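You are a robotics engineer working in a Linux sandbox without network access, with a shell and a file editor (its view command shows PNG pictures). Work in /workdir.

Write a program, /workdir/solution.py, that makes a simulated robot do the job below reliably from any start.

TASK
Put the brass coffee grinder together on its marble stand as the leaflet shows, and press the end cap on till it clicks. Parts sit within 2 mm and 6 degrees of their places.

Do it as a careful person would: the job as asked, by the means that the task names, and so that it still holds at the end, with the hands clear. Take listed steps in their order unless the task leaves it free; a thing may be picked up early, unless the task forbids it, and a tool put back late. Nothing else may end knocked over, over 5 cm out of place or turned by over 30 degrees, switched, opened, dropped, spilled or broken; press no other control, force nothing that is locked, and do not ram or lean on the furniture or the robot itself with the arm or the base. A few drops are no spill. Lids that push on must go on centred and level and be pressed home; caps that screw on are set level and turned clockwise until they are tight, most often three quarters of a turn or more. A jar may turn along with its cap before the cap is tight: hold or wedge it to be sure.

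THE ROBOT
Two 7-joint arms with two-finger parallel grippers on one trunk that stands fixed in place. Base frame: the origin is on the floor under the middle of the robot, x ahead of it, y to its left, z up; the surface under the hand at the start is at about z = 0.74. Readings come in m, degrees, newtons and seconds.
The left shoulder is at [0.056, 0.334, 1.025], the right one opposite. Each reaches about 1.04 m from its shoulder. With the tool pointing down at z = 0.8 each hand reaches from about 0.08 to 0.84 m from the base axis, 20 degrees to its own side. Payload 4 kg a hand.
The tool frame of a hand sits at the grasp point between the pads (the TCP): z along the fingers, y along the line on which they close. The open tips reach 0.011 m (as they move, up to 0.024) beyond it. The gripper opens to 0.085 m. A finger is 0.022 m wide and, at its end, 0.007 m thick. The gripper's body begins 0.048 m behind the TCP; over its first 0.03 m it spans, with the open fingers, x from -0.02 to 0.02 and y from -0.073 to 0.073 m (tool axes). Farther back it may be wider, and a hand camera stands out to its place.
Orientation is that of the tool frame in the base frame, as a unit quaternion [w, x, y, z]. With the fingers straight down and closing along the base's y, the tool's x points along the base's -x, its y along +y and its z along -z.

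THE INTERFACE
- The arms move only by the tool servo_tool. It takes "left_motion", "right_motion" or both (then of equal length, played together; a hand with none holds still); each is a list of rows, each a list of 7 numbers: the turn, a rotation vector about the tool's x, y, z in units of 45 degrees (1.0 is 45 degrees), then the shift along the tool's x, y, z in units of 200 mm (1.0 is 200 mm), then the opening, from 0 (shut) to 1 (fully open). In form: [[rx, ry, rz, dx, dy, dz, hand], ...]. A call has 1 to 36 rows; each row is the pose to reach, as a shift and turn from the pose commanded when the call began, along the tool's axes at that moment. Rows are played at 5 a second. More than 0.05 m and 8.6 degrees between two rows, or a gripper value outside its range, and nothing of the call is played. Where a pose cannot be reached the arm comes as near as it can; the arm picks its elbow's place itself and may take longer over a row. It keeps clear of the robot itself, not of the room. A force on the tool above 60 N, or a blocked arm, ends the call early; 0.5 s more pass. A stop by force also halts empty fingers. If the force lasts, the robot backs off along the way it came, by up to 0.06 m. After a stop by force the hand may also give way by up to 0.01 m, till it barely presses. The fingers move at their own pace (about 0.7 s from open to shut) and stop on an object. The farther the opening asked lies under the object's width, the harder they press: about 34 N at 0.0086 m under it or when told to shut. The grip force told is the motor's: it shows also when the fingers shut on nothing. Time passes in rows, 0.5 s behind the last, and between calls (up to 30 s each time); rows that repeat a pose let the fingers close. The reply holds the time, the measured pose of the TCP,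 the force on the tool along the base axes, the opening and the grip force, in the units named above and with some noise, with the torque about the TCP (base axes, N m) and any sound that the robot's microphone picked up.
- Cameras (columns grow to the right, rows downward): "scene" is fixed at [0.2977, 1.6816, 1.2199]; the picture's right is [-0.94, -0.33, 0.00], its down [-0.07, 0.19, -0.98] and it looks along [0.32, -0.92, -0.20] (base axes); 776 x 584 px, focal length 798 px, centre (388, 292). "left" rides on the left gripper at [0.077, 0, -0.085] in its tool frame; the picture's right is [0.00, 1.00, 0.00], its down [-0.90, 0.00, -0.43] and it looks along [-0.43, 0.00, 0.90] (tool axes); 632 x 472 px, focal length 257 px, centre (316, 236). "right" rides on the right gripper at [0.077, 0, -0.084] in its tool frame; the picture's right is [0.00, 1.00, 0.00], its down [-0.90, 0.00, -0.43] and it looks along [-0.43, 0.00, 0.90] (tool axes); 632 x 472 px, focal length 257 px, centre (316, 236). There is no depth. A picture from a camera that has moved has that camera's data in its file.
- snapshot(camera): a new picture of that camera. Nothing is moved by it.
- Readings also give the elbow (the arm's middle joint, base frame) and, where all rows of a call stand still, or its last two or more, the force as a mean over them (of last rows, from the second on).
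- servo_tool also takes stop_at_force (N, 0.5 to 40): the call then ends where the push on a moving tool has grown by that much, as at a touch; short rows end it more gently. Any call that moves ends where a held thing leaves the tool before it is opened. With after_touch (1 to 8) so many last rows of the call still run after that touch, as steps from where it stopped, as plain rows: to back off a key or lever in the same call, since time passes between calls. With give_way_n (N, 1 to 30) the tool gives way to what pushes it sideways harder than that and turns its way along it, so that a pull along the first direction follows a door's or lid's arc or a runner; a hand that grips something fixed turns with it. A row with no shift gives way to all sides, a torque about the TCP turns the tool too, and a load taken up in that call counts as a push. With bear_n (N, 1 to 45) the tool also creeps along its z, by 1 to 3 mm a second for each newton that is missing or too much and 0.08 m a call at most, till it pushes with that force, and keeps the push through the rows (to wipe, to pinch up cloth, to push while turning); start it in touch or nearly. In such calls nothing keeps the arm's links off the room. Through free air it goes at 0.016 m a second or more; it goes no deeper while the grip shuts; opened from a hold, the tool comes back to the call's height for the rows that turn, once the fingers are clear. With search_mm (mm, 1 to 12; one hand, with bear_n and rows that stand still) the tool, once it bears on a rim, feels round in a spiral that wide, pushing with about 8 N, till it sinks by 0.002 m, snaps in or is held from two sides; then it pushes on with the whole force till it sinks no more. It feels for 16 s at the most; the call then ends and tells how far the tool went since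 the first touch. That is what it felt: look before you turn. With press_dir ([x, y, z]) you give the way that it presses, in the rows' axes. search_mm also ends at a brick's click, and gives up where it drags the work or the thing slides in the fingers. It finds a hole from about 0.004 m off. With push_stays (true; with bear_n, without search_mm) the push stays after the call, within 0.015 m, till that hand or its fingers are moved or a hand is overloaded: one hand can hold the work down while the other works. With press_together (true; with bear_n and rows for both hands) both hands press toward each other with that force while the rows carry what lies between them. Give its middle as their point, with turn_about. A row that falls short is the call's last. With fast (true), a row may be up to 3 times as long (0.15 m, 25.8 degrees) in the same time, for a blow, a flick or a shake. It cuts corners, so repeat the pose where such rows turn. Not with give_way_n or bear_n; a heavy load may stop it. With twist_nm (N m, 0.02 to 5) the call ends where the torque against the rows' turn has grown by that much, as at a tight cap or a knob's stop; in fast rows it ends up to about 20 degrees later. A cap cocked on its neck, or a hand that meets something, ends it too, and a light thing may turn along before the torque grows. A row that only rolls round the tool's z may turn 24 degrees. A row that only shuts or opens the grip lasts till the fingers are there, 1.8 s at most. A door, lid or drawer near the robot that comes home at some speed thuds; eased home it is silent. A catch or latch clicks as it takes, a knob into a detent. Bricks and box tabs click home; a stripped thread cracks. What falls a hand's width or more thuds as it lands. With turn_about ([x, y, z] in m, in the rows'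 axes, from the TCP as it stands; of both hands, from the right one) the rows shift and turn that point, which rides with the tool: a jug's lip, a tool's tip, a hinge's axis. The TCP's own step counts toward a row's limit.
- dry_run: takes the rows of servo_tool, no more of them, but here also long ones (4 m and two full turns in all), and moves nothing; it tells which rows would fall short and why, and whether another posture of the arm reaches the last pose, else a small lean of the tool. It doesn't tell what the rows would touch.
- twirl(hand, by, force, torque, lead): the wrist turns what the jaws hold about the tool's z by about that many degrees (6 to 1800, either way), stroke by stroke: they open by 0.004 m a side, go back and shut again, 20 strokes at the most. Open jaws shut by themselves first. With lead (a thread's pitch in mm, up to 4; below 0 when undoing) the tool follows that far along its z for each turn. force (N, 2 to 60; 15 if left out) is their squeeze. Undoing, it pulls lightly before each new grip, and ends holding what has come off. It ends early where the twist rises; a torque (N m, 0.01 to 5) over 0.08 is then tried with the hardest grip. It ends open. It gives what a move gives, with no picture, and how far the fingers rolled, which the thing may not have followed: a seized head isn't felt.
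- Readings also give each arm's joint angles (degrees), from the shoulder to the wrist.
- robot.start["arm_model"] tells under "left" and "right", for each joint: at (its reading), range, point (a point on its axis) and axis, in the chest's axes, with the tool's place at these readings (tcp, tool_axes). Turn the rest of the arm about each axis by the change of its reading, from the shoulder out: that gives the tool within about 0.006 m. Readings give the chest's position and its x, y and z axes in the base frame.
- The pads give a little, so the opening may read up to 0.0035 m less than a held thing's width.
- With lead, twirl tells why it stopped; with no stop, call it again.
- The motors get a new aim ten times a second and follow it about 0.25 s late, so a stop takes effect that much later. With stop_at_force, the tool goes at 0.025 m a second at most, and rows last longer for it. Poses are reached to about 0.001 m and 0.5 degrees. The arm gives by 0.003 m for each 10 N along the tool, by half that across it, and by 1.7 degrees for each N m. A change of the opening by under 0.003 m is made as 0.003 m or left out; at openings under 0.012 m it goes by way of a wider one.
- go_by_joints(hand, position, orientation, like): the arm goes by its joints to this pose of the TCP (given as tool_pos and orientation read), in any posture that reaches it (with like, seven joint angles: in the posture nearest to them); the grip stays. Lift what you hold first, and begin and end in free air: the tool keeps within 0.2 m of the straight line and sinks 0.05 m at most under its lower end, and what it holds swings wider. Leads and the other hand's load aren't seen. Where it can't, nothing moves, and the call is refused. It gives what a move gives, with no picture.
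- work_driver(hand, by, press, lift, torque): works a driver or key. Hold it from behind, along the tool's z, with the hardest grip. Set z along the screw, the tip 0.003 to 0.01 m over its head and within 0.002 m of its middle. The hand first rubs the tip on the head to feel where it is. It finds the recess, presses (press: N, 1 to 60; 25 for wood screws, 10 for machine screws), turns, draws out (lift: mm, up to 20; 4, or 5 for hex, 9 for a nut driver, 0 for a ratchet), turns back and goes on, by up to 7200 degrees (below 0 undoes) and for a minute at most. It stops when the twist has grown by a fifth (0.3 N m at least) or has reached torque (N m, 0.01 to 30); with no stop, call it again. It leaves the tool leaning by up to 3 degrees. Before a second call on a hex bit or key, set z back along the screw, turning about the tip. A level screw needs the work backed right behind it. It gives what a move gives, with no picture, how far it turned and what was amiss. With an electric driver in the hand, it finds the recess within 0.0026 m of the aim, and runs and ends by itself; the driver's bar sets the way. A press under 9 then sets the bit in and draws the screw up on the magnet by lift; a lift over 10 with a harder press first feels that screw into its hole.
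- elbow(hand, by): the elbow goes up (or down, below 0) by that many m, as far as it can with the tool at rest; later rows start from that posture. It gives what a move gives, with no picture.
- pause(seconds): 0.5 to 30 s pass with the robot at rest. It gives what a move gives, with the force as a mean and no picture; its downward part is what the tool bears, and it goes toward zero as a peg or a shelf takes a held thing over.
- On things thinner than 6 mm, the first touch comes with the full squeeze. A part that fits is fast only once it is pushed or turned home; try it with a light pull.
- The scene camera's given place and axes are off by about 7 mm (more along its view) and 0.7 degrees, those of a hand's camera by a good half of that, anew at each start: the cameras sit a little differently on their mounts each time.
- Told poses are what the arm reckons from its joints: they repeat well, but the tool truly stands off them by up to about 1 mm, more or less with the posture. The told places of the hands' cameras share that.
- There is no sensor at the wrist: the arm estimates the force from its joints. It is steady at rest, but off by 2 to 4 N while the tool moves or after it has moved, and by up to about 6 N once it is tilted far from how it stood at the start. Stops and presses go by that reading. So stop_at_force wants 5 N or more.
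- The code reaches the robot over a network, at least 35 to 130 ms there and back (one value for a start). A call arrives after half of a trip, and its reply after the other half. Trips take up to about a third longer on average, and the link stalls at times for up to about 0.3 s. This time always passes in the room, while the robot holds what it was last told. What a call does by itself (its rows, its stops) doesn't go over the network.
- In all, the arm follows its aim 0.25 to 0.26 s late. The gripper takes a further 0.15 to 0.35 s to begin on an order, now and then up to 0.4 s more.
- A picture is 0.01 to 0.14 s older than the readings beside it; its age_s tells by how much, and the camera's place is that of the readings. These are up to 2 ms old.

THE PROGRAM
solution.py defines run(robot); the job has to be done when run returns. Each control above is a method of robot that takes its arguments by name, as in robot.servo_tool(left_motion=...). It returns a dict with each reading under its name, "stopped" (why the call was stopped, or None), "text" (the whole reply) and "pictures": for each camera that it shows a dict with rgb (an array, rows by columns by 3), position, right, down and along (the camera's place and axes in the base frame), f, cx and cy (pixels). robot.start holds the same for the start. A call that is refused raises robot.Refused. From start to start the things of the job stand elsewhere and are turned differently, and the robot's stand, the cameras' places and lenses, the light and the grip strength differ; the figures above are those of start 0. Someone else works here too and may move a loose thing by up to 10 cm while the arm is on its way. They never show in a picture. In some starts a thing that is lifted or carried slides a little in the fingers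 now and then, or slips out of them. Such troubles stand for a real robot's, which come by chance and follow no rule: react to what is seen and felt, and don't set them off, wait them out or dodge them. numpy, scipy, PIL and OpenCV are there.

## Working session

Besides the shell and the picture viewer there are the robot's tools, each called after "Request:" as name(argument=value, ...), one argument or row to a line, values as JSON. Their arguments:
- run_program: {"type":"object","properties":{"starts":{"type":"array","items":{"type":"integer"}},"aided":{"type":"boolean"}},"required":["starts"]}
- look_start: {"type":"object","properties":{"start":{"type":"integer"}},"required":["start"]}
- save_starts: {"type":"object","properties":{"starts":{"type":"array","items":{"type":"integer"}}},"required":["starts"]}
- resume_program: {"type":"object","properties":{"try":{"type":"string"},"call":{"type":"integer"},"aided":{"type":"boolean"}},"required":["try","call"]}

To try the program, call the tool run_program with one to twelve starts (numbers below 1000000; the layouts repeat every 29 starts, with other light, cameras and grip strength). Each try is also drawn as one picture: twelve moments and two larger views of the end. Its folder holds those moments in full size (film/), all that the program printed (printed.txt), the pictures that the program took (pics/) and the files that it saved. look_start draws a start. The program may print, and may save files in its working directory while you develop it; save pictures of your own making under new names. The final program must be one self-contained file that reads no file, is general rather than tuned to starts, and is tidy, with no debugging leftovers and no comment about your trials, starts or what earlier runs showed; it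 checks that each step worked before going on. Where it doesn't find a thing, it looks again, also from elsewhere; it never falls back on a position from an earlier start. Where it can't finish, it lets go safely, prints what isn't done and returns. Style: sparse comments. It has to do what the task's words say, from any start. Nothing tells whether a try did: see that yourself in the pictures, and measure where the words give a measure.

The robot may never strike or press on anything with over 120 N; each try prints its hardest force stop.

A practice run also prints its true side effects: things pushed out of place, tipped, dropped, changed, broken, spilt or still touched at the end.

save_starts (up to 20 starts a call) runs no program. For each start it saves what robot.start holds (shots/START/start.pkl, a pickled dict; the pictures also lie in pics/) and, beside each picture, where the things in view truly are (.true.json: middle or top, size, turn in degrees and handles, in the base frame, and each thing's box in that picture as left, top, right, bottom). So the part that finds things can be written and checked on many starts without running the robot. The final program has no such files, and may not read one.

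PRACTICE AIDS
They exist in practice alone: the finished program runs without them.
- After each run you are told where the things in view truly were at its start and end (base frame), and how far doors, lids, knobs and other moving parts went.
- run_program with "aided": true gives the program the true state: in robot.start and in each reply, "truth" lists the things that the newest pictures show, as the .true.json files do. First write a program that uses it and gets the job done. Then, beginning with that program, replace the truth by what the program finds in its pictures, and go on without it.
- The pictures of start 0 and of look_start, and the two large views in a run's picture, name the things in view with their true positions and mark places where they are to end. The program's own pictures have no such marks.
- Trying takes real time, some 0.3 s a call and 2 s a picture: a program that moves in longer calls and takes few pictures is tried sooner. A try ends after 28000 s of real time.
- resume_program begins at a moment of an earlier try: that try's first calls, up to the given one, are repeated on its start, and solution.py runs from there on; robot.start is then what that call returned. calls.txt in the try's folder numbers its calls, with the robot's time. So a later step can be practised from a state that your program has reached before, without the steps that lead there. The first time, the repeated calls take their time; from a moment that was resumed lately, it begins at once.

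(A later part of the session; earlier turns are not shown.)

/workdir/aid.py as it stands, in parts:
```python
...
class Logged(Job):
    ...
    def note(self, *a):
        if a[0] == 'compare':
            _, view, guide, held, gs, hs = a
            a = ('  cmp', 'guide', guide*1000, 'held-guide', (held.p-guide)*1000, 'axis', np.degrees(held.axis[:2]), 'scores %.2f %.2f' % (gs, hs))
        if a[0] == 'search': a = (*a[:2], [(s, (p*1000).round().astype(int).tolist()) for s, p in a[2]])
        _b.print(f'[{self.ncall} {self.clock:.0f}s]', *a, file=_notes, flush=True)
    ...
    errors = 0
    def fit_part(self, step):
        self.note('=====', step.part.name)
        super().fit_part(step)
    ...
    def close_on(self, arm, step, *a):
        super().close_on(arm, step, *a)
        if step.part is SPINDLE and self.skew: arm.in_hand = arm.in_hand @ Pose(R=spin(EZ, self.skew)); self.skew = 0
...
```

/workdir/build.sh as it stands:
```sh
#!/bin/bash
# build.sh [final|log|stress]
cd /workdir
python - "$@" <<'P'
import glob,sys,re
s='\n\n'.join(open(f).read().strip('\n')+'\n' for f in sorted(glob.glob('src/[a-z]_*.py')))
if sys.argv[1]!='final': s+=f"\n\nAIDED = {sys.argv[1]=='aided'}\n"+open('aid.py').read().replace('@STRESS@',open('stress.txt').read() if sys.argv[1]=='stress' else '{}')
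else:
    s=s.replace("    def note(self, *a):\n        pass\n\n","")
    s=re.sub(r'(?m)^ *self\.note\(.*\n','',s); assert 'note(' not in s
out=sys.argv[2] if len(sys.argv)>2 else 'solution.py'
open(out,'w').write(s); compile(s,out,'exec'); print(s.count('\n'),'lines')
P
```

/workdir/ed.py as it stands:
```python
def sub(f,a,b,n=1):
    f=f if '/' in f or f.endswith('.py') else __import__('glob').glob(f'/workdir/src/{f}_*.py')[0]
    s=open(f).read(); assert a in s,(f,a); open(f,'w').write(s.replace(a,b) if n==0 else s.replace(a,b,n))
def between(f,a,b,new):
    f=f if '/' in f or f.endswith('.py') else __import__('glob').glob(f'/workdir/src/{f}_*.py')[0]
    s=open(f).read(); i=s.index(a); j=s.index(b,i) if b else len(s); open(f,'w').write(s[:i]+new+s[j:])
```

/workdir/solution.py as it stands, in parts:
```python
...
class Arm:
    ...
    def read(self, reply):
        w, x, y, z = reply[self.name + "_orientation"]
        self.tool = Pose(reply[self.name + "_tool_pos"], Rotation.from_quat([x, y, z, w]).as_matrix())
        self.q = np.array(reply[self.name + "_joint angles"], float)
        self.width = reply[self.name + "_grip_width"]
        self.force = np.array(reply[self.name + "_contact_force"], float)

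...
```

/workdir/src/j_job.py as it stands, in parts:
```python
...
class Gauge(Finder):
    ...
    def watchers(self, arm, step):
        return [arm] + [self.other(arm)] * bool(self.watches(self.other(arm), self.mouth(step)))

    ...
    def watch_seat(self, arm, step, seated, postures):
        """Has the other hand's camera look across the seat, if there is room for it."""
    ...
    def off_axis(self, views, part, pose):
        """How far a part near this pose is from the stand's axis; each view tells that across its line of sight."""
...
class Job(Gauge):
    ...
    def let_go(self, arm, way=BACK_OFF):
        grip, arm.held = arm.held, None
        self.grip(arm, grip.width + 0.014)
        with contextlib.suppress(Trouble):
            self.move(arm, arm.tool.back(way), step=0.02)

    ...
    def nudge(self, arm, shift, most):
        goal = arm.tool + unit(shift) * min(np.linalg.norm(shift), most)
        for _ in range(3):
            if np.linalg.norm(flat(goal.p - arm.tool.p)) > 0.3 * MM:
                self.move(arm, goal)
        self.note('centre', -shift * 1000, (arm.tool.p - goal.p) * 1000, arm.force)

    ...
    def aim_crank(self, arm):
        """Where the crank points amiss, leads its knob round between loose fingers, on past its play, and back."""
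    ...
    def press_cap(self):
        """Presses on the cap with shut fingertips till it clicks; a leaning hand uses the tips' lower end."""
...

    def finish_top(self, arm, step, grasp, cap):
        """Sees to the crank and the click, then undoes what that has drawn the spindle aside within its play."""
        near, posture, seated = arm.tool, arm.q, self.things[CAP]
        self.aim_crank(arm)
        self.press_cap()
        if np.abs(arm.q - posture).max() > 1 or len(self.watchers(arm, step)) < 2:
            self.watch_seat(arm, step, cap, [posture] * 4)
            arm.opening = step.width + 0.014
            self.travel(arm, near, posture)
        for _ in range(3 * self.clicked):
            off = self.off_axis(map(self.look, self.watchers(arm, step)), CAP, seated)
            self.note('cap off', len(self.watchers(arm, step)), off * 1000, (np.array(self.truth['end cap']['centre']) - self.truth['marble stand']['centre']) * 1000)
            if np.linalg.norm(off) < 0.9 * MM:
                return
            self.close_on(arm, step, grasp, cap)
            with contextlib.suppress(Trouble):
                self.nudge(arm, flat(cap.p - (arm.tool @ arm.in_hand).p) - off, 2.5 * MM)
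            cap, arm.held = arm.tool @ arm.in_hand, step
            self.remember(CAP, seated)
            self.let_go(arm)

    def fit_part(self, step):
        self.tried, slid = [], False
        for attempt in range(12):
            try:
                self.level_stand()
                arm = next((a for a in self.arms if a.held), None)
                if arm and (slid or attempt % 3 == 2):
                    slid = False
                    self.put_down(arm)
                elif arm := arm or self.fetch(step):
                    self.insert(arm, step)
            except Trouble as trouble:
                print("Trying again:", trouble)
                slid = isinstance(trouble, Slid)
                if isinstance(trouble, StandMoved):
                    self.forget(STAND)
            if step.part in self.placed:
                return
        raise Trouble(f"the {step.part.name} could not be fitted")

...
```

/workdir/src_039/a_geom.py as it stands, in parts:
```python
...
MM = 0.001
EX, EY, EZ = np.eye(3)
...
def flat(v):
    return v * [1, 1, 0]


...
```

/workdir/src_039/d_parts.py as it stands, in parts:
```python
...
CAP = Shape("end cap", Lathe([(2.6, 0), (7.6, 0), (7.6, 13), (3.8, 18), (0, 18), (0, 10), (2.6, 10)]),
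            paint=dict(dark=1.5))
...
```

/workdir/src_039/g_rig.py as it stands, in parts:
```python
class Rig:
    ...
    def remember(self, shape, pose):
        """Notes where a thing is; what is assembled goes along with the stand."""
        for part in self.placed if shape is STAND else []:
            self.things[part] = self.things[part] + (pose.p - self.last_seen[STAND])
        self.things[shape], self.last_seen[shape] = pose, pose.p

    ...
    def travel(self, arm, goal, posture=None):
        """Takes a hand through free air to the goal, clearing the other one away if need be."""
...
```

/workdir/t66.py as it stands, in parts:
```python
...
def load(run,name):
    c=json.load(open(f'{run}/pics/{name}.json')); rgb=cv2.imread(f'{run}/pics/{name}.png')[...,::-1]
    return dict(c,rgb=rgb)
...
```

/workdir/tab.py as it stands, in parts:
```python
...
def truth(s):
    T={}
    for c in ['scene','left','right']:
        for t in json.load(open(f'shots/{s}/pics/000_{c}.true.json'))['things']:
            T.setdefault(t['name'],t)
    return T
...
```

View /workdir/cap4102.png

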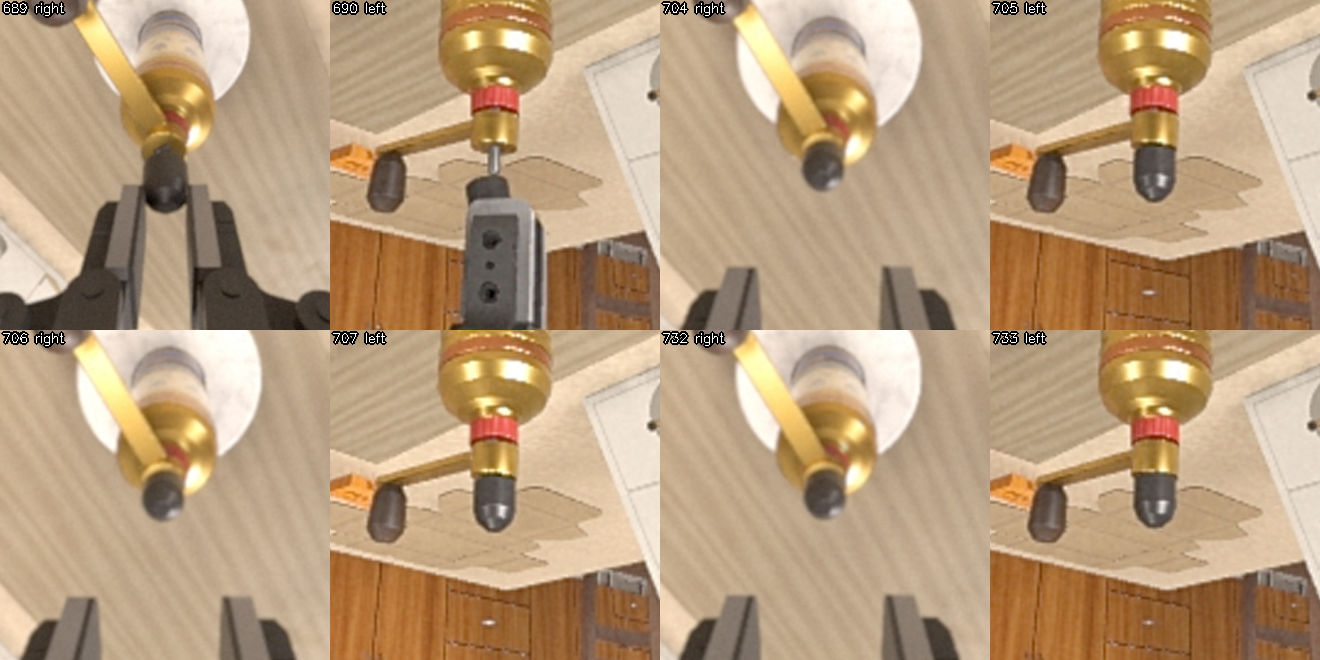

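```bash
cd /workdir && export OMP_NUM_THREADS=1 && python - <<'P'
from ed import *
between('j','    def finish_top(self, arm, step, grasp, cap):','    def fit_part(self, step):','''    def finish_top(self, arm, step, grasp, cap):
        """Sees to the crank and the click, which draw the spindle aside within its play; then centres it."""
        near, posture, seated = arm.tool, arm.q, self.things[CAP]
        self.aim_crank(arm)
        self.press_cap()
        if np.abs(arm.q - posture).max() > 1 or len(self.watchers(arm, step)) < 2:
            self.watch_seat(arm, step, cap, [posture] * 4)
            arm.opening = step.width + 0.014
            self.travel(arm, near, posture)
        cap = cap + (seated.p[2] - cap.p[2] - 3 * MM) * EZ  # the pads may now reach farther down
        for _ in range(3 if self.clicked else 0):
            off = self.off_axis(map(self.look, self.watchers(arm, step)), CAP, seated)
            self.note('cap off', len(self.watchers(arm, step)), off * 1000, (np.array(self.truth['end cap']['centre']) - self.truth['marble stand']['centre']) * 1000)
            if np.linalg.norm(off) < 0.9 * MM:
                return
            try:
                self.close_on(arm, step, grasp, cap)
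                self.nudge(arm, flat(cap.p - (arm.tool @ arm.in_hand).p) - off, 2.5 * MM)
                cap = arm.tool @ arm.in_hand
            finally:
                self.remember(CAP, seated)
                if arm.held:
                    self.let_go(arm)

''')
sub('j','print("Trying again:", trouble)','print("Setback:", trouble)')
P
cat > t71.py <<'P'
import pickle,sys,numpy as np
N=['grinder cup','black bearing','burr ring','grinder barrel','copper bearing','domed lid','red collar','end cap']
for run in sys.argv[1:]:
    L=pickle.load(open(f'runs/{run}/log.pkl','rb')); last=None; t={}; print(run)
    for l in L:
        t.update(l['truth'])
        if not l['placed'] or 'marble stand' not in t: continue
        s=np.array(t['marble stand']['centre'][:2])
        row=[tuple(((np.array(t[n]['centre'][:2])-s)*1000).round().astype(int).tolist()) for n in N[:4] if n in t and np.linalg.norm(np.array(t[n]['centre'][:2])-s)<0.006]
        if row!=last: print(' ',l['n'],len(l['placed']),l['tag'][-3:],s,row); last=row
P
python t71.py 042_start4063 041_start4063; grep -E "=====|centre|entered|align" runs/042_start4063/notes.txt | sed -n '/burr ring/,/copper/p' | cut -c1-130
```

```text
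042_start4063
  91 1 ['fit_part', 'fetch', 'confirm'] [0.54  0.039] [(0, 0)]
  103 1 ['insert', 'insert', 'measure_hold'] [0.54  0.039] [(0, 0), (-1, -4)]
  116 1 ['align', 'compare', 'watch'] [0.54  0.039] [(0, 0), (-1, 1)]
  122 1 ['align', 'compare', 'watch'] [0.54  0.039] [(0, 0), (-1, 0)]
  132 1 ['insert', 'settle', 'watch'] [0.54  0.039] [(0, 0), (0, 1)]
  139 1 ['settle', 'inspect', 'inspect'] [0.54  0.039] [(0, 0), (0, 0)]
  204 2 ['settle', 'inspect', 'inspect'] [0.54 0.04] [(0, 0), (1, -1)]
  219 3 ['insert', 'insert', 'measure_hold'] [0.54 0.04] [(0, 0), (1, -1), (0, 0)]
  226 3 ['align', 'compare', 'watch'] [0.54 0.04] [(0, 0), (1, -1), (-1, -1)]
  230 3 ['align', 'compare', 'watch'] [0.54 0.04] [(0, 0), (1, -1), (0, -1)]
  247 3 ['settle', 'inspect', 'inspect'] [0.54 0.04] [(0, 0), (1, -1), (0, 0)]
  263 4 ['insert', 'insert', 'measure_hold'] [0.54 0.04] [(0, 0), (1, -1), (0, 0), (0, -4)]
  270 4 ['align', 'compare', 'watch'] [0.54 0.04] [(0, 0), (1, -1), (0, 0), (-1, -3)]
  274 4 ['align', 'compare', 'watch'] [0.54 0.04] [(0, 0), (1, -1), (0, 0), (1, -1)]
  280 4 ['insert', 'settle', 'watch'] [0.54 0.04] [(0, 0), (1, -1), (1, -2), (1, -1)]
  291 4 ['settle', 'inspect', 'inspect'] [0.54 0.04] [(0, 0), (1, -1), (2, -1), (2, -1)]
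041_start4063
  94 1 ['fit_part', 'fetch', 'confirm'] [0.54 0.04] [(0, 0)]
  106 1 ['insert', 'insert', 'measure_hold'] [0.54 0.04] [(0, 0), (-1, -4)]
  113 1 ['align', 'compare', 'watch'] [0.54 0.04] [(0, 0), (-1, -3)]
  119 1 ['align', 'compare', 'watch'] [0.54 0.04] [(0, 0), (0, 0)]
  129 1 ['insert', 'settle', 'watch'] [0.54 0.04] [(0, 0), (-1, -1)]
  136 1 ['settle', 'inspect', 'inspect'] [0.54 0.04] [(0, 0), (0, 0)]
  204 2 ['settle', 'inspect', 'inspect'] [0.54 0.04] [(0, -1), (0, 0)]
  220 3 ['insert', 'insert', 'measure_hold'] [0.54 0.04] [(0, -1), (0, 0), (0, -1)]
  239 3 ['insert', 'settle', 'watch'] [0.54 0.04] [(0, -1), (0, 0), (0, 0)]
  264 4 ['insert', 'insert', 'measure_hold'] [0.54 0.04] [(0, -1), (0, 0), (0, 0), (0, -5)]
  271 4 ['align', 'compare', 'watch'] [0.54 0.04] [(0, -1), (0, 0), (0, 0), (0, -3)]
  277 4 ['align', 'compare', 'watch'] [0.54 0.04] [(0, -1), (0, 0), (0, 0), (1, 0)]
  283 4 ['insert', 'settle', 'watch'] [0.54 0.04] [(0, -1), (0, 0), (0, 0), (1, -1)]
  284 4 ['insert', 'settle', 'watch'] [0.54 0.04] [(0, -1), (0, 0), (0, 0), (0, -1)]
  294 4 ['settle', 'inspect', 'inspect'] [0.54 0.04] [(0, -1), (0, 0), (0, 0), (1, -1)]
  519 9 ['aim_crank', 'inspect', 'inspect'] [0.54 0.04] [(0, -1), (0, -1), (0, -1), (1, -1)]
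  582 9 ['settle', 'inspect', 'inspect'] [0.54 0.04] [(0, -1), (1, -1), (1, -1), (2, -1)]
[205 233s] ===== burr ring
[227 261s] align black bearing [-1.2  0.5  5.3] 0.5
[231 263s] align black bearing [ 0.1 -0.1  4.6] 0.3
[233 266s] entered 0 -3.2 [ 0.1  0.  -0. ]
[243 270s] centre [ 0.3 -0.3  0. ] [-0.1  0.4 -0.1] [-0.2  0.  -1.7]
[248 274s] ===== barrel
[271 301s] align burr ring [-1.5 -2.4  7. ] 0.5
[275 303s] align burr ring [-0.4  0.3  3.7] 0.7
[277 306s] entered 0 -4.3 [-0.2  0.2 -0.2]
[287 310s] centre [ 0.6 -1.4  0. ] [ 0.5  0.7 -0.3] [-1.3 -0.6  0.4]
[292 314s] ===== copper bearing
```

```bash
cd /workdir && export OMP_NUM_THREADS=1 && ./build.sh final && awk 'length>120' solution.py; grep -nE "truth|note\(|open\(|pickle|SOFT|AIDED|STRESS" solution.py; python - <<'P'
import ast,re
s=open('/workdir/solution.py').read(); t=ast.parse(s)
names=[n.name for n in ast.walk(t) if isinstance(n,(ast.FunctionDef,ast.ClassDef))]+[x.id for n in t.body if isinstance(n,ast.Assign) for tg in n.targets for x in ast.walk(tg) if isinstance(x,ast.Name)]
print('unused:',[n for n in names if len(re.findall(r'\b'+n+r'\b',s))<2 and not n.startswith('__')])
P
diff final_039.py solution.py; cp solution.py final_043.py; rm -rf src_043; cp -r src src_043; md5sum solution.py
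```

```text
2151 lines
unused: ['run']
1708,1711c1708,1711
<     def off_axis(self, arm, step):
<         """How far the held part is from the stand's axis; each camera tells that across its line of sight."""
<         views, stand, held = self.watch(arm, step)[0], self.things[STAND], arm.tool @ arm.in_hand
<         others, sides, offsets = self.occluders() + [(step.part, held)], [0.1 * EX, 0.1 * EY], [0, 0]
---
>     def off_axis(self, views, part, pose):
>         """How far a part near this pose is from the stand's axis; each view tells that across its line of sight."""
>         stand, others = self.things[STAND], self.occluders(part) + [(part, pose)]
>         sides, offsets = [0.1 * EX, 0.1 * EY], [0, 0]
1714,1717c1714,1717
<             part = foot and spot_near(view, step.part, held + (foot.p - stand.p), grid((2.5, 2.5, 1.5), 0.5), others)
<             if part and np.linalg.norm(flat(part.p - foot.p)) < 4 * MM:
<                 sides.append(unit(np.cross(EZ, part.p - view.camera.p)))
<                 offsets.append(sides[-1] @ (part.p - foot.p))
---
>             seen = foot and spot_near(view, part, pose + (foot.p - stand.p), grid((2.5, 2.5, 1.5), 0.5), others)
>             if seen and np.linalg.norm(flat(seen.p - foot.p)) < 4 * MM:
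>                 sides.append(unit(np.cross(EZ, seen.p - view.camera.p)))
>                 offsets.append(sides[-1] @ (seen.p - foot.p))
1955,1958c1955,1956
<     def centre(self, arm, step):
<         """Shifts the part within its play to the stand's axis, so that the play doesn't add up in the stack."""
<         off = self.off_axis(arm, step)
<         goal = arm.tool - unit(off) * min(np.linalg.norm(off), 1.5 * MM)
---
>     def nudge(self, arm, shift, most):
>         goal = arm.tool + unit(shift) * min(np.linalg.norm(shift), most)
1968,1969c1966,1968
<                 if step.part in BODY:
<                     self.centre(arm, step)
---
>                 if step.part in BODY:  # or else the play adds up in the stack
>                     off = self.off_axis(self.watch(arm, step)[0], step.part, arm.tool @ arm.in_hand)
>                     self.nudge(arm, -off, 1.5 * MM)
1980c1979
<                     if step.part in (CRANK, CAP):
---
>                     if step.part is CRANK:
1981a1981,1982
>                     elif step.part is CAP:
>                         self.finish_top(arm, step, grasp, released)
2016,2025c2017,2055
<         """Presses on the cap with shut fingertips."""
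<         top = self.things[CAP].to_world((CAP.height + fingertip(0)) * EZ)
<         paths = [[Pose(top + rise * EZ, leaning(heading, 0)) for rise in (0.04, 0.015)] for heading in HEADINGS]
<         arm, path, posture = self.easiest(paths, 0, self.obstacles())
<         arm.opening = 0
<         self.make_room(arm, *path)
<         self.travel(arm, path[0], posture)
<         self.feel(arm, Pose(top, path[0].R))
<         self.push(arm, arm.tool.p[2] - top[2] + 4 * MM)
<         self.move(arm, path[0])
---
>         """Presses on the cap with shut fingertips till it clicks; a leaning hand uses the tips' lower end."""
>         top = self.things[CAP].to_world(CAP.height * EZ)
>         stances = list(itertools.product(HEADINGS, (0, 15, 30, 40)))
>         tools = [Pose(top, leaning(heading, lean)) @ Pose([-0.008 * (lean > 0), 0, -fingertip(0)])
>                  for heading, lean in stances]
>         paths = [[tool + 0.035 * EZ, tool + 0.015 * EZ] for tool in tools]
>         for _ in range(2):
>             if self.clicked:
>                 return
>             arm, path, posture = self.easiest(paths, 0, self.obstacles(), np.array(stances)[:, 1] / 20)
>             arm.opening, goal = 0, path[1] - 0.015 * EZ
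>             self.make_room(arm, *path)
>             self.travel(arm, path[0], posture)
>             self.feel(arm, goal)
>             self.push(arm, arm.tool.p[2] - goal.p[2] + 4 * MM)
>             self.move(arm, path[0])
> 
>     def finish_top(self, arm, step, grasp, cap):
>         """Sees to the crank and the click, which draw the spindle aside within its play; then centres it."""
>         near, posture, seated = arm.tool, arm.q, self.things[CAP]
>         self.aim_crank(arm)
>         self.press_cap()
>         if np.abs(arm.q - posture).max() > 1 or len(self.watchers(arm, step)) < 2:
>             self.watch_seat(arm, step, cap, [posture] * 4)
>             arm.opening = step.width + 0.014
>             self.travel(arm, near, posture)
>         cap = cap + (seated.p[2] - cap.p[2] - 3 * MM) * EZ  # the pads may now reach farther down
>         for _ in range(3 if self.clicked else 0):
>             off = self.off_axis(map(self.look, self.watchers(arm, step)), CAP, seated)
>             if np.linalg.norm(off) < 0.9 * MM:
>                 return
>             try:
>                 self.close_on(arm, step, grasp, cap)
>                 self.nudge(arm, flat(cap.p - (arm.tool @ arm.in_hand).p) - off, 2.5 * MM)
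>                 cap = arm.tool @ arm.in_hand
>             finally:
>                 self.remember(CAP, seated)
>                 if arm.held:
>                     self.let_go(arm)
2039c2069
<                 print("Trying again:", trouble)
---
>                 print("Setback:", trouble)
2094,2096c2124
<         for _ in range(2):
<             if not self.clicked:
<                 self.press_cap()
---
>         self.press_cap()
cb2532ee48718752be8c8bf3986fe2de  solution.py
```

Request:
run_program(
  starts=[5012,5013,5014,5015,5016,5017,5018,5019,5020,5021,5022,5023],
)

```text
start 5012: the program ran to its end; ended at 547 s after 553 calls; force stops 0; side effects: none; picture: runs/043_start5012/film.png
truly, at the start (base frame, m): marble stand middle [0.541, 0.049, 0.763], turned -44.0 degrees; grinder cup middle [0.693, 0.377, 0.777], turned 125.0 degrees; black bearing middle [0.775, -0.236, 0.76], turned 118.0 degrees; burr spindle middle [0.72, -0.135, 0.827], turned -90.0 degrees; burr ring middle [0.749, 0.102, 0.764], turned 159.0 degrees; grinder barrel middle [0.508, -0.271, 0.762], turned -95.0 degrees; copper bearing middle [0.804, 0.266, 0.76], turned 52.0 degrees; domed lid middle [0.669, -0.202, 0.762], turned -42.0 degrees; red collar middle [0.578, 0.343, 0.756], turned 46.0 degrees; grinder crank middle [0.808, 0.356, 0.766], turned -12.0 degrees; end cap middle [0.733, -0.363, 0.761], turned -29.0 degrees
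truly, at the end (base frame, m): marble stand middle [0.589, 0.05, 0.767], turned -45.0 degrees; grinder cup middle [0.589, 0.05, 0.789], turned 110.0 degrees; black bearing middle [0.588, 0.049, 0.816], turned 149.0 degrees; burr ring middle [0.589, 0.049, 0.832], turned 145.0 degrees; grinder barrel middle [0.588, 0.049, 0.869], turned 105.0 degrees; copper bearing middle [0.588, 0.049, 0.902], turned 6.0 degrees; domed lid middle [0.589, 0.05, 0.916], turned -59.0 degrees; red collar middle [0.588, 0.05, 0.931], turned 52.0 degrees; grinder crank middle [0.588, 0.017, 0.948], turned -91.0 degrees; end cap middle [0.588, 0.049, 0.958], turned -14.0 degrees
truly, parts that move: brown mailer left inner wall turns from 90 (shut) to 0 (open) degrees: 0 at the start, 0 to 0 on the way, 0 at the end; brown mailer left lid wing turns from 90 (shut) to 0 (open) degrees: 0 at the start, 0 to 0 on the way, 0 at the end

start 5013: the program ran to its end; ended at 518 s after 540 calls; force stops 0; side effects: none; picture: runs/043_start5013/film.png
truly, at the start (base frame, m): marble stand middle [0.681, -0.022, 0.767], turned 25.0 degrees; grinder cup middle [0.774, 0.351, 0.777], turned -18.0 degrees; black bearing middle [0.757, -0.285, 0.76], turned -110.0 degrees; burr spindle middle [0.72, -0.135, 0.827], turned -90.0 degrees; burr ring middle [0.784, 0.151, 0.764], turned 66.0 degrees; grinder barrel middle [0.512, -0.282, 0.763], turned 90.0 degrees; copper bearing middle [0.783, 0.266, 0.76], turned -16.0 degrees; domed lid middle [0.572, -0.362, 0.762], turned -137.0 degrees; red collar middle [0.591, 0.089, 0.756], turned 44.0 degrees; grinder crank middle [0.551, 0.139, 0.754], turned -88.0 degrees; end cap middle [0.783, -0.203, 0.761], turned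 -83.0 degrees; grinder board middle [0.735, 0.025, 0.753], turned -90.0 degrees
truly, at the end (base frame, m): marble stand middle [0.681, -0.022, 0.767], turned 25.0 degrees; grinder cup middle [0.682, -0.022, 0.789], turned -49.0 degrees; black bearing middle [0.681, -0.022, 0.816], turned -93.0 degrees; burr ring middle [0.681, -0.022, 0.832], turned 53.0 degrees; grinder barrel middle [0.681, -0.022, 0.869], turned 16.0 degrees; copper bearing middle [0.681, -0.022, 0.902], turned -30.0 degrees; domed lid middle [0.681, -0.022, 0.916], turned -121.0 degrees; red collar middle [0.681, -0.022, 0.931], turned 59.0 degrees; grinder crank middle [0.681, -0.055, 0.948], turned -90.0 degrees; end cap middle [0.681, -0.022, 0.958], turned -68.0 degrees
truly, parts that move: brown mailer left lid wing turns from 90 (shut) to 0 (open) degrees: 0 at the start, 0 to 0 on the way, 0 at the end

start 5014: the program ran to its end; ended at 535 s after 552 calls; force stops 0; side effects: none; picture: runs/043_start5014/film.png
truly, at the start (base frame, m): marble stand middle [0.606, 0.057, 0.767], turned -76.0 degrees; grinder cup middle [0.464, 0.214, 0.762], turned -88.0 degrees; black bearing middle [0.769, -0.295, 0.76], turned 46.0 degrees; burr spindle middle [0.67, -0.135, 0.827], turned -90.0 degrees; burr ring middle [0.636, 0.297, 0.764], turned -177.0 degrees; grinder barrel middle [0.486, -0.147, 0.771], turned 101.0 degrees; copper bearing middle [0.741, 0.261, 0.76], turned -163.0 degrees; domed lid middle [0.494, -0.286, 0.75], turned -103.0 degrees; red collar middle [0.593, 0.205, 0.756], turned -17.0 degrees; grinder crank middle [0.557, 0.288, 0.766], turned -160.0 degrees; end cap middle [0.664, -0.227, 0.761], turned 15.0 degrees; grinder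 board middle [0.685, 0.025, 0.753], turned -90.0 degrees
truly, at the end (base frame, m): marble stand middle [0.606, 0.057, 0.767], turned -76.0 degrees; grinder cup middle [0.607, 0.057, 0.789], turned 46.0 degrees; black bearing middle [0.607, 0.057, 0.816], turned 62.0 degrees; burr ring middle [0.606, 0.057, 0.832], turned 19.0 degrees; grinder barrel middle [0.606, 0.057, 0.869], turned -92.0 degrees; copper bearing middle [0.606, 0.057, 0.902], turned -178.0 degrees; domed lid middle [0.606, 0.058, 0.916], turned -164.0 degrees; red collar middle [0.606, 0.058, 0.931], turned 2.0 degrees; grinder crank middle [0.607, 0.024, 0.948], turned -91.0 degrees; end cap middle [0.607, 0.057, 0.958], turned 30.0 degrees
truly, parts that move: brown mailer left inner wall turns from 90 (shut) to 0 (open) degrees: 0 at the start, 0 to 0 on the way, 0 at the end; brown mailer left wall top turns from 90 (shut) to 0 (open) degrees: 0 at the start, 0 to 0 on the way, 0 at the end; brown mailer left lid wing turns from 90 (shut) to 0 (open) degrees: 0 at the start, 0 to 0 on the way, 0 at the end; brown mailer left back ear turns from 90 (shut) to 0 (open) degrees: 0 at the start, 0 to 0 on the way, 0 at the end

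start 5015: the program ran to its end; ended at 560 s after 520 calls; force stops 0; side effects: none; picture: runs/043_start5015/film.png
truly, at the start (base frame, m): marble stand middle [0.547, -0.022, 0.767], turned -116.0 degrees; grinder cup middle [0.564, 0.402, 0.777], turned -157.0 degrees; black bearing middle [0.741, -0.249, 0.76], turned 94.0 degrees; burr spindle middle [0.67, -0.085, 0.827], turned -90.0 degrees; burr ring middle [0.739, 0.326, 0.764], turned 123.0 degrees; grinder barrel middle [0.467, -0.236, 0.763], turned -79.0 degrees; copper bearing middle [0.716, 0.237, 0.76], turned 110.0 degrees; domed lid middle [0.56, -0.332, 0.762], turned -17.0 degrees; red collar middle [0.658, 0.358, 0.756], turned 139.0 degrees; grinder crank middle [0.493, 0.298, 0.761], turned -141.0 degrees; end cap middle [0.672, -0.301, 0.761], turned 171.0 degrees; grinder board middle [0.685, 0.075, 0.753], turned -90.0 degrees
truly, at the end (base frame, m): marble stand middle [0.547, -0.022, 0.767], turned -116.0 degrees; grinder cup middle [0.547, -0.023, 0.789], turned -171.0 degrees; black bearing middle [0.547, -0.023, 0.816], turned 91.0 degrees; burr ring middle [0.546, -0.022, 0.832], turned 93.0 degrees; grinder barrel middle [0.548, -0.022, 0.869], turned 92.0 degrees; copper bearing middle [0.547, -0.022, 0.902], turned 93.0 degrees; domed lid middle [0.547, -0.022, 0.916], turned -60.0 degrees; red collar middle [0.547, -0.022, 0.931], turned 136.0 degrees; grinder crank middle [0.547, -0.054, 0.95], turned -90.0 degrees; end cap middle [0.547, -0.021, 0.959], turned -174.0 degrees
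truly, parts that move: brown mailer left inner wall turns from 90 (shut) to 0 (open) degrees: 0 at the start, 0 to 0 on the way, 0 at the end; brown mailer left wall top turns from 90 (shut) to 0 (open) degrees: 0 at the start, 0 to 0 on the way, 0 at the end; brown mailer left lid wing turns from 90 (shut) to 0 (open) degrees: 0 at the start, 0 to 0 on the way, 0 at the end; brown mailer left back ear turns from 90 (shut) to 0 (open) degrees: 0 at the start, 0 to 0 on the way, 0 at the end
Setback: the black bearing slipped out of the fingers
Setback: the red collar slipped out of the fingers

start 5016: the program ran to its end; ended at 569 s after 571 calls; force stops 0; side effects: none; picture: runs/043_start5016/film.png
truly, at the start (base frame, m): marble stand middle [0.625, 0.075, 0.767], turned -90.0 degrees; grinder cup middle [0.503, 0.172, 0.772], turned -51.0 degrees; black bearing middle [0.727, -0.103, 0.76], turned -90.0 degrees; burr spindle middle [0.67, -0.085, 0.827], turned -90.0 degrees; burr ring middle [0.748, 0.157, 0.764], turned 36.0 degrees; grinder barrel middle [0.615, -0.295, 0.783], turned 174.0 degrees; copper bearing middle [0.738, 0.243, 0.76], turned 57.0 degrees; domed lid middle [0.521, 0.016, 0.762], turned 87.0 degrees; red collar middle [0.637, 0.366, 0.756], turned -93.0 degrees; grinder crank middle [0.625, 0.468, 0.766], turned 148.0 degrees; end cap middle [0.707, -0.304, 0.761], turned -10.0 degrees; grinder board middle [0.685, 0.075, 0.753], turned -90.0 degrees
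truly, at the end (base frame, m): marble stand middle [0.625, 0.075, 0.767], turned -90.0 degrees; grinder cup middle [0.626, 0.075, 0.789], turned -3.0 degrees; black bearing middle [0.625, 0.075, 0.816], turned -151.0 degrees; burr ring middle [0.625, 0.074, 0.832], turned 21.0 degrees; grinder barrel middle [0.625, 0.075, 0.869], turned 179.0 degrees; copper bearing middle [0.625, 0.075, 0.902], turned 41.0 degrees; domed lid middle [0.625, 0.075, 0.916], turned 88.0 degrees; red collar middle [0.625, 0.075, 0.931], turned -98.0 degrees; grinder crank middle [0.626, 0.042, 0.948], turned -90.0 degrees; end cap middle [0.625, 0.075, 0.958], turned 19.0 degrees
truly, parts that move: brown mailer left inner wall turns from 90 (shut) to 0 (open) degrees: 0 at the start, 0 to 0 on the way, 0 at the end; brown mailer left wall top turns from 90 (shut) to 0 (open) degrees: 0 at the start, 0 to 0 on the way, 0 at the end; brown mailer left lid wing turns from 90 (shut) to 0 (open) degrees: 0 at the start, 0 to 0 on the way, 0 at the end
Setback: the right arm has no clear way
Setback: the right arm has no clear way

start 5017: the program ran to its end; ended at 604 s after 593 calls; force stops 0; side effects: none; picture: runs/043_start5017/film.png
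truly, at the start (base frame, m): marble stand middle [0.488, -0.061, 0.763], turned -44.0 degrees; grinder cup middle [0.729, 0.416, 0.777], turned 58.0 degrees; black bearing middle [0.659, -0.347, 0.757], turned -109.0 degrees; burr spindle middle [0.67, -0.085, 0.827], turned -90.0 degrees; burr ring middle [0.77, 0.336, 0.764], turned 131.0 degrees; grinder barrel middle [0.523, -0.198, 0.783], turned -37.0 degrees; copper bearing middle [0.694, 0.214, 0.76], turned 0.0 degrees; domed lid middle [0.486, 0.077, 0.75], turned 107.0 degrees; red collar middle [0.552, 0.301, 0.756], turned 14.0 degrees; grinder crank middle [0.642, 0.476, 0.766], turned -157.0 degrees; end cap middle [0.671, -0.127, 0.761], turned -161.0 degrees
truly, at the end (base frame, m): marble stand middle [0.452, -0.059, 0.755], turned -45.0 degrees; grinder cup middle [0.453, -0.059, 0.777], turned -1.0 degrees; black bearing middle [0.452, -0.059, 0.804], turned -75.0 degrees; burr ring middle [0.453, -0.06, 0.82], turned -59.0 degrees; grinder barrel middle [0.453, -0.059, 0.857], turned -58.0 degrees; copper bearing middle [0.452, -0.059, 0.89], turned -30.0 degrees; domed lid middle [0.452, -0.059, 0.904], turned 137.0 degrees; red collar middle [0.452, -0.059, 0.919], turned -17.0 degrees; grinder crank middle [0.452, -0.092, 0.936], turned -90.0 degrees; end cap middle [0.452, -0.06, 0.947], turned 173.0 degrees
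truly, parts that move: brown mailer left inner wall turns from 90 (shut) to 0 (open) degrees: 0 at the start, 0 to 0 on the way, 0 at the end; brown mailer left wall top turns from 90 (shut) to 0 (open) degrees: 0 at the start, 0 to 0 on the way, 0 at the end; brown mailer left lid wing turns from 90 (shut) to 0 (open) degrees: 0 at the start, 0 to 0 on the way, 0 at the end
Setback: the burr ring slipped out of the fingers
Setback: the copper bearing slipped out of the fingers
Setback: the copper bearing slipped out of the fingers

start 5018: the program ran to its end; ended at 604 s after 586 calls; force stops 0; side effects: none; picture: runs/043_start5018/film.png
truly, at the start (base frame, m): marble stand middle [0.539, -0.189, 0.767], turned 13.0 degrees; grinder cup middle [0.563, 0.083, 0.777], turned -125.0 degrees; black bearing middle [0.738, -0.378, 0.76], turned 66.0 degrees; burr spindle middle [0.67, -0.185, 0.827], turned -90.0 degrees; burr ring middle [0.743, 0.198, 0.764], turned 55.0 degrees; grinder barrel middle [0.487, -0.062, 0.771], turned -167.0 degrees; copper bearing middle [0.75, 0.064, 0.76], turned -154.0 degrees; domed lid middle [0.523, -0.313, 0.762], turned -47.0 degrees; red collar middle [0.453, 0.225, 0.744], turned -108.0 degrees; grinder crank middle [0.601, 0.359, 0.766], turned -160.0 degrees; end cap middle [0.727, -0.218, 0.761], turned 36.0 degrees; grinder board middle [0.685, -0.025, 0.753], turned -90.0 degrees
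truly, at the end (base frame, m): marble stand middle [0.539, -0.189, 0.767], turned 13.0 degrees; grinder cup middle [0.539, -0.188, 0.789], turned -145.0 degrees; black bearing middle [0.539, -0.189, 0.816], turned 109.0 degrees; burr ring middle [0.538, -0.189, 0.832], turned 40.0 degrees; grinder barrel middle [0.539, -0.188, 0.869], turned -167.0 degrees; copper bearing middle [0.539, -0.188, 0.902], turned -179.0 degrees; domed lid middle [0.539, -0.188, 0.916], turned -32.0 degrees; red collar middle [0.539, -0.188, 0.931], turned -64.0 degrees; grinder crank middle [0.539, -0.221, 0.948], turned -89.0 degrees; end cap middle [0.539, -0.188, 0.958], turned 51.0 degrees
truly, parts that move: brown mailer left inner wall turns from 90 (shut) to 0 (open) degrees: 0 at the start, 0 to 0 on the way, 0 at the end; brown mailer left lid wing turns from 90 (shut) to 0 (open) degrees: 0 at the start, 0 to 0 on the way, 0 at the end
Setback: the copper bearing slipped out of the fingers

start 5019: the program ran to its end; ended at 1090 s after 832 calls; force stops 0; side effects: none; picture: runs/043_start5019/film.png
truly, at the start (base frame, m): marble stand middle [0.623, 0.133, 0.767], turned -8.0 degrees; grinder cup middle [0.599, 0.453, 0.777], turned 78.0 degrees; black bearing middle [0.736, -0.259, 0.76], turned -34.0 degrees; burr spindle middle [0.67, -0.085, 0.827], turned -90.0 degrees; burr ring middle [0.767, 0.222, 0.764], turned 16.0 degrees; grinder barrel middle [0.468, -0.02, 0.763], turned 81.0 degrees; copper bearing middle [0.717, 0.301, 0.76], turned -46.0 degrees; domed lid middle [0.591, -0.067, 0.762], turned 66.0 degrees; red collar middle [0.623, 0.363, 0.756], turned 51.0 degrees; grinder crank middle [0.567, 0.301, 0.766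], turned 46.0 degrees; end cap middle [0.643, -0.143, 0.761], turned -73.0 degrees; grinder board middle [0.685, 0.075, 0.753], turned -90.0 degrees
truly, at the end (base frame, m): 
truly, parts that move: brown mailer left inner wall turns from 90 (shut) to 0 (open) degrees: 0 at the start, 0 to 0 on the way, 0 at the end; brown mailer left wall top turns from 90 (shut) to 0 (open) degrees: 0 at the start, 0 to 0 on the way, 0 at the end; brown mailer left lid wing turns from 90 (shut) to 0 (open) degrees: 0 at the start, 0 to 0 on the way, 0 at the end
Setback: the black bearing slipped out of the fingers
Setback: the copper bearing slipped out of the fingers
Setback: the copper bearing is nowhere to be seen
Setback: the copper bearing is nowhere to be seen
Setback: the copper bearing is nowhere to be seen
Setback: the copper bearing is nowhere to be seen
Setback: the copper bearing is nowhere to be seen
Setback: the copper bearing is nowhere to be seen
Setback: the copper bearing is nowhere to be seen
Setback: the copper bearing is nowhere to be seen
Setback: the copper bearing is nowhere to be seen
Setback: the copper bearing is nowhere to be seen
Setback: the copper bearing is nowhere to be seen
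Not finished: the copper bearing could not be fitted. Parts not fitted: copper bearing, lid, red collar, crank, end cap.

start 5020: the program ran to its end; ended at 571 s after 548 calls; force stops 0; side effects: none; picture: runs/043_start5020/film.png
truly, at the start (base frame, m): marble stand middle [0.499, 0.038, 0.764], turned 79.0 degrees; grinder cup middle [0.502, 0.205, 0.771], turned 80.0 degrees; black bearing middle [0.731, -0.225, 0.76], turned -123.0 degrees; burr spindle middle [0.67, -0.135, 0.827], turned -90.0 degrees; burr ring middle [0.649, 0.212, 0.764], turned -116.0 degrees; grinder barrel middle [0.529, -0.148, 0.783], turned 153.0 degrees; copper bearing middle [0.753, 0.236, 0.76], turned -1.0 degrees; domed lid middle [0.537, -0.336, 0.762], turned -99.0 degrees; red collar middle [0.583, 0.43, 0.756], turned 96.0 degrees; grinder crank middle [0.497, 0.341, 0.762], turned 13.0 degrees; end cap middle [0.665, -0.265, 0.761], turned -131.0 degrees; grinder board middle [0.685, 0.025, 0.753], turned -90.0 degrees
truly, at the end (base frame, m): marble stand middle [0.534, 0.038, 0.767], turned 76.0 degrees; grinder cup middle [0.534, 0.038, 0.789], turned 109.0 degrees; black bearing middle [0.535, 0.038, 0.816], turned -86.0 degrees; burr ring middle [0.534, 0.038, 0.832], turned -131.0 degrees; grinder barrel middle [0.534, 0.038, 0.869], turned 156.0 degrees; copper bearing middle [0.534, 0.038, 0.902], turned -37.0 degrees; domed lid middle [0.534, 0.038, 0.916], turned -100.0 degrees; red collar middle [0.534, 0.038, 0.931], turned 96.0 degrees; grinder crank middle [0.534, 0.005, 0.948], turned -89.0 degrees; end cap middle [0.534, 0.038, 0.958], turned -129.0 degrees
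truly, parts that move: brown mailer left inner wall turns from 90 (shut) to 0 (open) degrees: 0 at the start, 0 to 0 on the way, 0 at the end; brown mailer left wall top turns from 90 (shut) to 0 (open) degrees: 0 at the start, 0 to 0 on the way, 0 at the end; brown mailer left lid wing turns from 90 (shut) to 0 (open) degrees: 0 at the start, 0 to 0 on the way, 0 at the end
Setback: the black bearing slipped out of the fingers

start 5021: the program ran to its end; ended at 536 s after 548 calls; force stops 0; side effects: none; picture: runs/043_start5021/film.png
truly, at the start (base frame, m): marble stand middle [0.602, -0.004, 0.767], turned -95.0 degrees; grinder cup middle [0.525, 0.289, 0.777], turned 25.0 degrees; black bearing middle [0.761, -0.306, 0.76], turned -172.0 degrees; burr spindle middle [0.67, -0.185, 0.827], turned -90.0 degrees; burr ring middle [0.76, 0.059, 0.764], turned 16.0 degrees; grinder barrel middle [0.459, -0.39, 0.762], turned 85.0 degrees; copper bearing middle [0.74, 0.233, 0.76], turned -29.0 degrees; domed lid middle [0.596, -0.395, 0.762], turned 119.0 degrees; red collar middle [0.703, 0.374, 0.756], turned -167.0 degrees; grinder crank middle [0.497, 0.165, 0.762], turned 141.0 degrees; end cap middle [0.72, -0.368, 0.761], turned 159.0 degrees; grinder board middle [0.685, -0.025, 0.753], turned -90.0 degrees
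truly, at the end (base frame, m): marble stand middle [0.602, -0.004, 0.767], turned -95.0 degrees; grinder cup middle [0.602, -0.004, 0.789], turned 25.0 degrees; black bearing middle [0.602, -0.004, 0.816], turned 145.0 degrees; burr ring middle [0.602, -0.004, 0.832], turned -13.0 degrees; grinder barrel middle [0.602, -0.004, 0.869], turned -45.0 degrees; copper bearing middle [0.603, -0.004, 0.902], turned -44.0 degrees; domed lid middle [0.603, -0.004, 0.916], turned 164.0 degrees; red collar middle [0.603, -0.004, 0.931], turned -173.0 degrees; grinder crank middle [0.603, -0.037, 0.948], turned -89.0 degrees; end cap middle [0.602, -0.004, 0.958], turned 159.0 degrees
truly, parts that move: brown mailer left inner wall turns from 90 (shut) to 0 (open) degrees: 0 at the start, 0 to 0 on the way, 0 at the end; brown mailer left lid wing turns from 90 (shut) to 0 (open) degrees: 0 at the start, 0 to 0 on the way, 0 at the end

start 5022: the program ran to its end; ended at 594 s after 555 calls; force stops 0; side effects: none; picture: runs/043_start5022/film.png
truly, at the start (base frame, m): marble stand middle [0.607, 0.047, 0.767], turned -102.0 degrees; grinder cup middle [0.531, 0.165, 0.765], turned -24.0 degrees; black bearing middle [0.727, -0.348, 0.76], turned 54.0 degrees; burr spindle middle [0.72, -0.135, 0.827], turned -90.0 degrees; burr ring middle [0.72, 0.195, 0.764], turned -38.0 degrees; grinder barrel middle [0.653, -0.079, 0.783], turned -6.0 degrees; copper bearing middle [0.796, 0.246, 0.76], turned -164.0 degrees; domed lid middle [0.632, -0.215, 0.762], turned 179.0 degrees; red collar middle [0.743, 0.431, 0.756], turned 32.0 degrees; grinder crank middle [0.779, 0.349, 0.766], turned 27.0 degrees; end cap middle [0.775, -0.251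, 0.761], turned 156.0 degrees
truly, at the end (base frame, m): marble stand middle [0.607, 0.047, 0.767], turned -102.0 degrees; grinder cup middle [0.608, 0.046, 0.789], turned -24.0 degrees; black bearing middle [0.607, 0.047, 0.816], turned -51.0 degrees; burr ring middle [0.607, 0.047, 0.832], turned -52.0 degrees; grinder barrel middle [0.607, 0.047, 0.869], turned -4.0 degrees; copper bearing middle [0.607, 0.046, 0.902], turned 166.0 degrees; domed lid middle [0.607, 0.046, 0.916], turned 180.0 degrees; red collar middle [0.607, 0.046, 0.931], turned 8.0 degrees; grinder crank middle [0.608, 0.014, 0.948], turned -90.0 degrees; end cap middle [0.607, 0.047, 0.958], turned -173.0 degrees
truly, parts that move: brown mailer left lid wing turns from 90 (shut) to 0 (open) degrees: 0 at the start, 0 to 0 on the way, 0 at the end; brown mailer left inner wall turns from 90 (shut) to 0 (open) degrees: 0 at the start, 0 to 0 on the way, 0 at the end

start 5023: the program ran to its end; ended at 637 s after 591 calls; force stops 0; side effects: none; picture: runs/043_start5023/film.png
truly, at the start (base frame, m): marble stand middle [0.509, 0.046, 0.765], turned -55.0 degrees; grinder cup middle [0.487, 0.26, 0.765], turned 43.0 degrees; black bearing middle [0.742, -0.339, 0.76], turned 62.0 degrees; burr spindle middle [0.67, -0.135, 0.827], turned -90.0 degrees; burr ring middle [0.751, 0.26, 0.764], turned 97.0 degrees; grinder barrel middle [0.493, -0.342, 0.776], turned 84.0 degrees; copper bearing middle [0.747, 0.141, 0.76], turned 101.0 degrees; domed lid middle [0.483, -0.253, 0.75], turned 57.0 degrees; red collar middle [0.627, 0.119, 0.756], turned 37.0 degrees; grinder crank middle [0.563, 0.411, 0.766], turned 38.0 degrees; end cap middle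 [0.706, -0.183, 0.761], turned 91.0 degrees; grinder board middle [0.685, 0.025, 0.753], turned -90.0 degrees
truly, at the end (base frame, m): marble stand middle [0.54, 0.048, 0.767], turned -56.0 degrees; grinder cup middle [0.54, 0.047, 0.789], turned 44.0 degrees; black bearing middle [0.54, 0.048, 0.816], turned -43.0 degrees; burr ring middle [0.541, 0.047, 0.832], turned 53.0 degrees; grinder barrel middle [0.54, 0.048, 0.869], turned 115.0 degrees; copper bearing middle [0.54, 0.048, 0.902], turned 73.0 degrees; domed lid middle [0.541, 0.048, 0.916], turned -2.0 degrees; red collar middle [0.54, 0.048, 0.931], turned 37.0 degrees; grinder crank middle [0.541, 0.015, 0.948], turned -90.0 degrees; end cap middle [0.54, 0.048, 0.958], turned 135.0 degrees
truly, parts that move: brown mailer left inner wall turns from 90 (shut) to 0 (open) degrees: 0 at the start, 0 to 0 on the way, 0 at the end; brown mailer left wall top turns from 90 (shut) to 0 (open) degrees: 0 at the start, 0 to 0 on the way, 0 at the end; brown mailer left lid wing turns from 90 (shut) to 0 (open) degrees: 0 at the start, 0 to 0 on the way, 0 at the end
Setback: the barrel has slid in the fingers
Setback: the barrel slipped out of the fingers
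```

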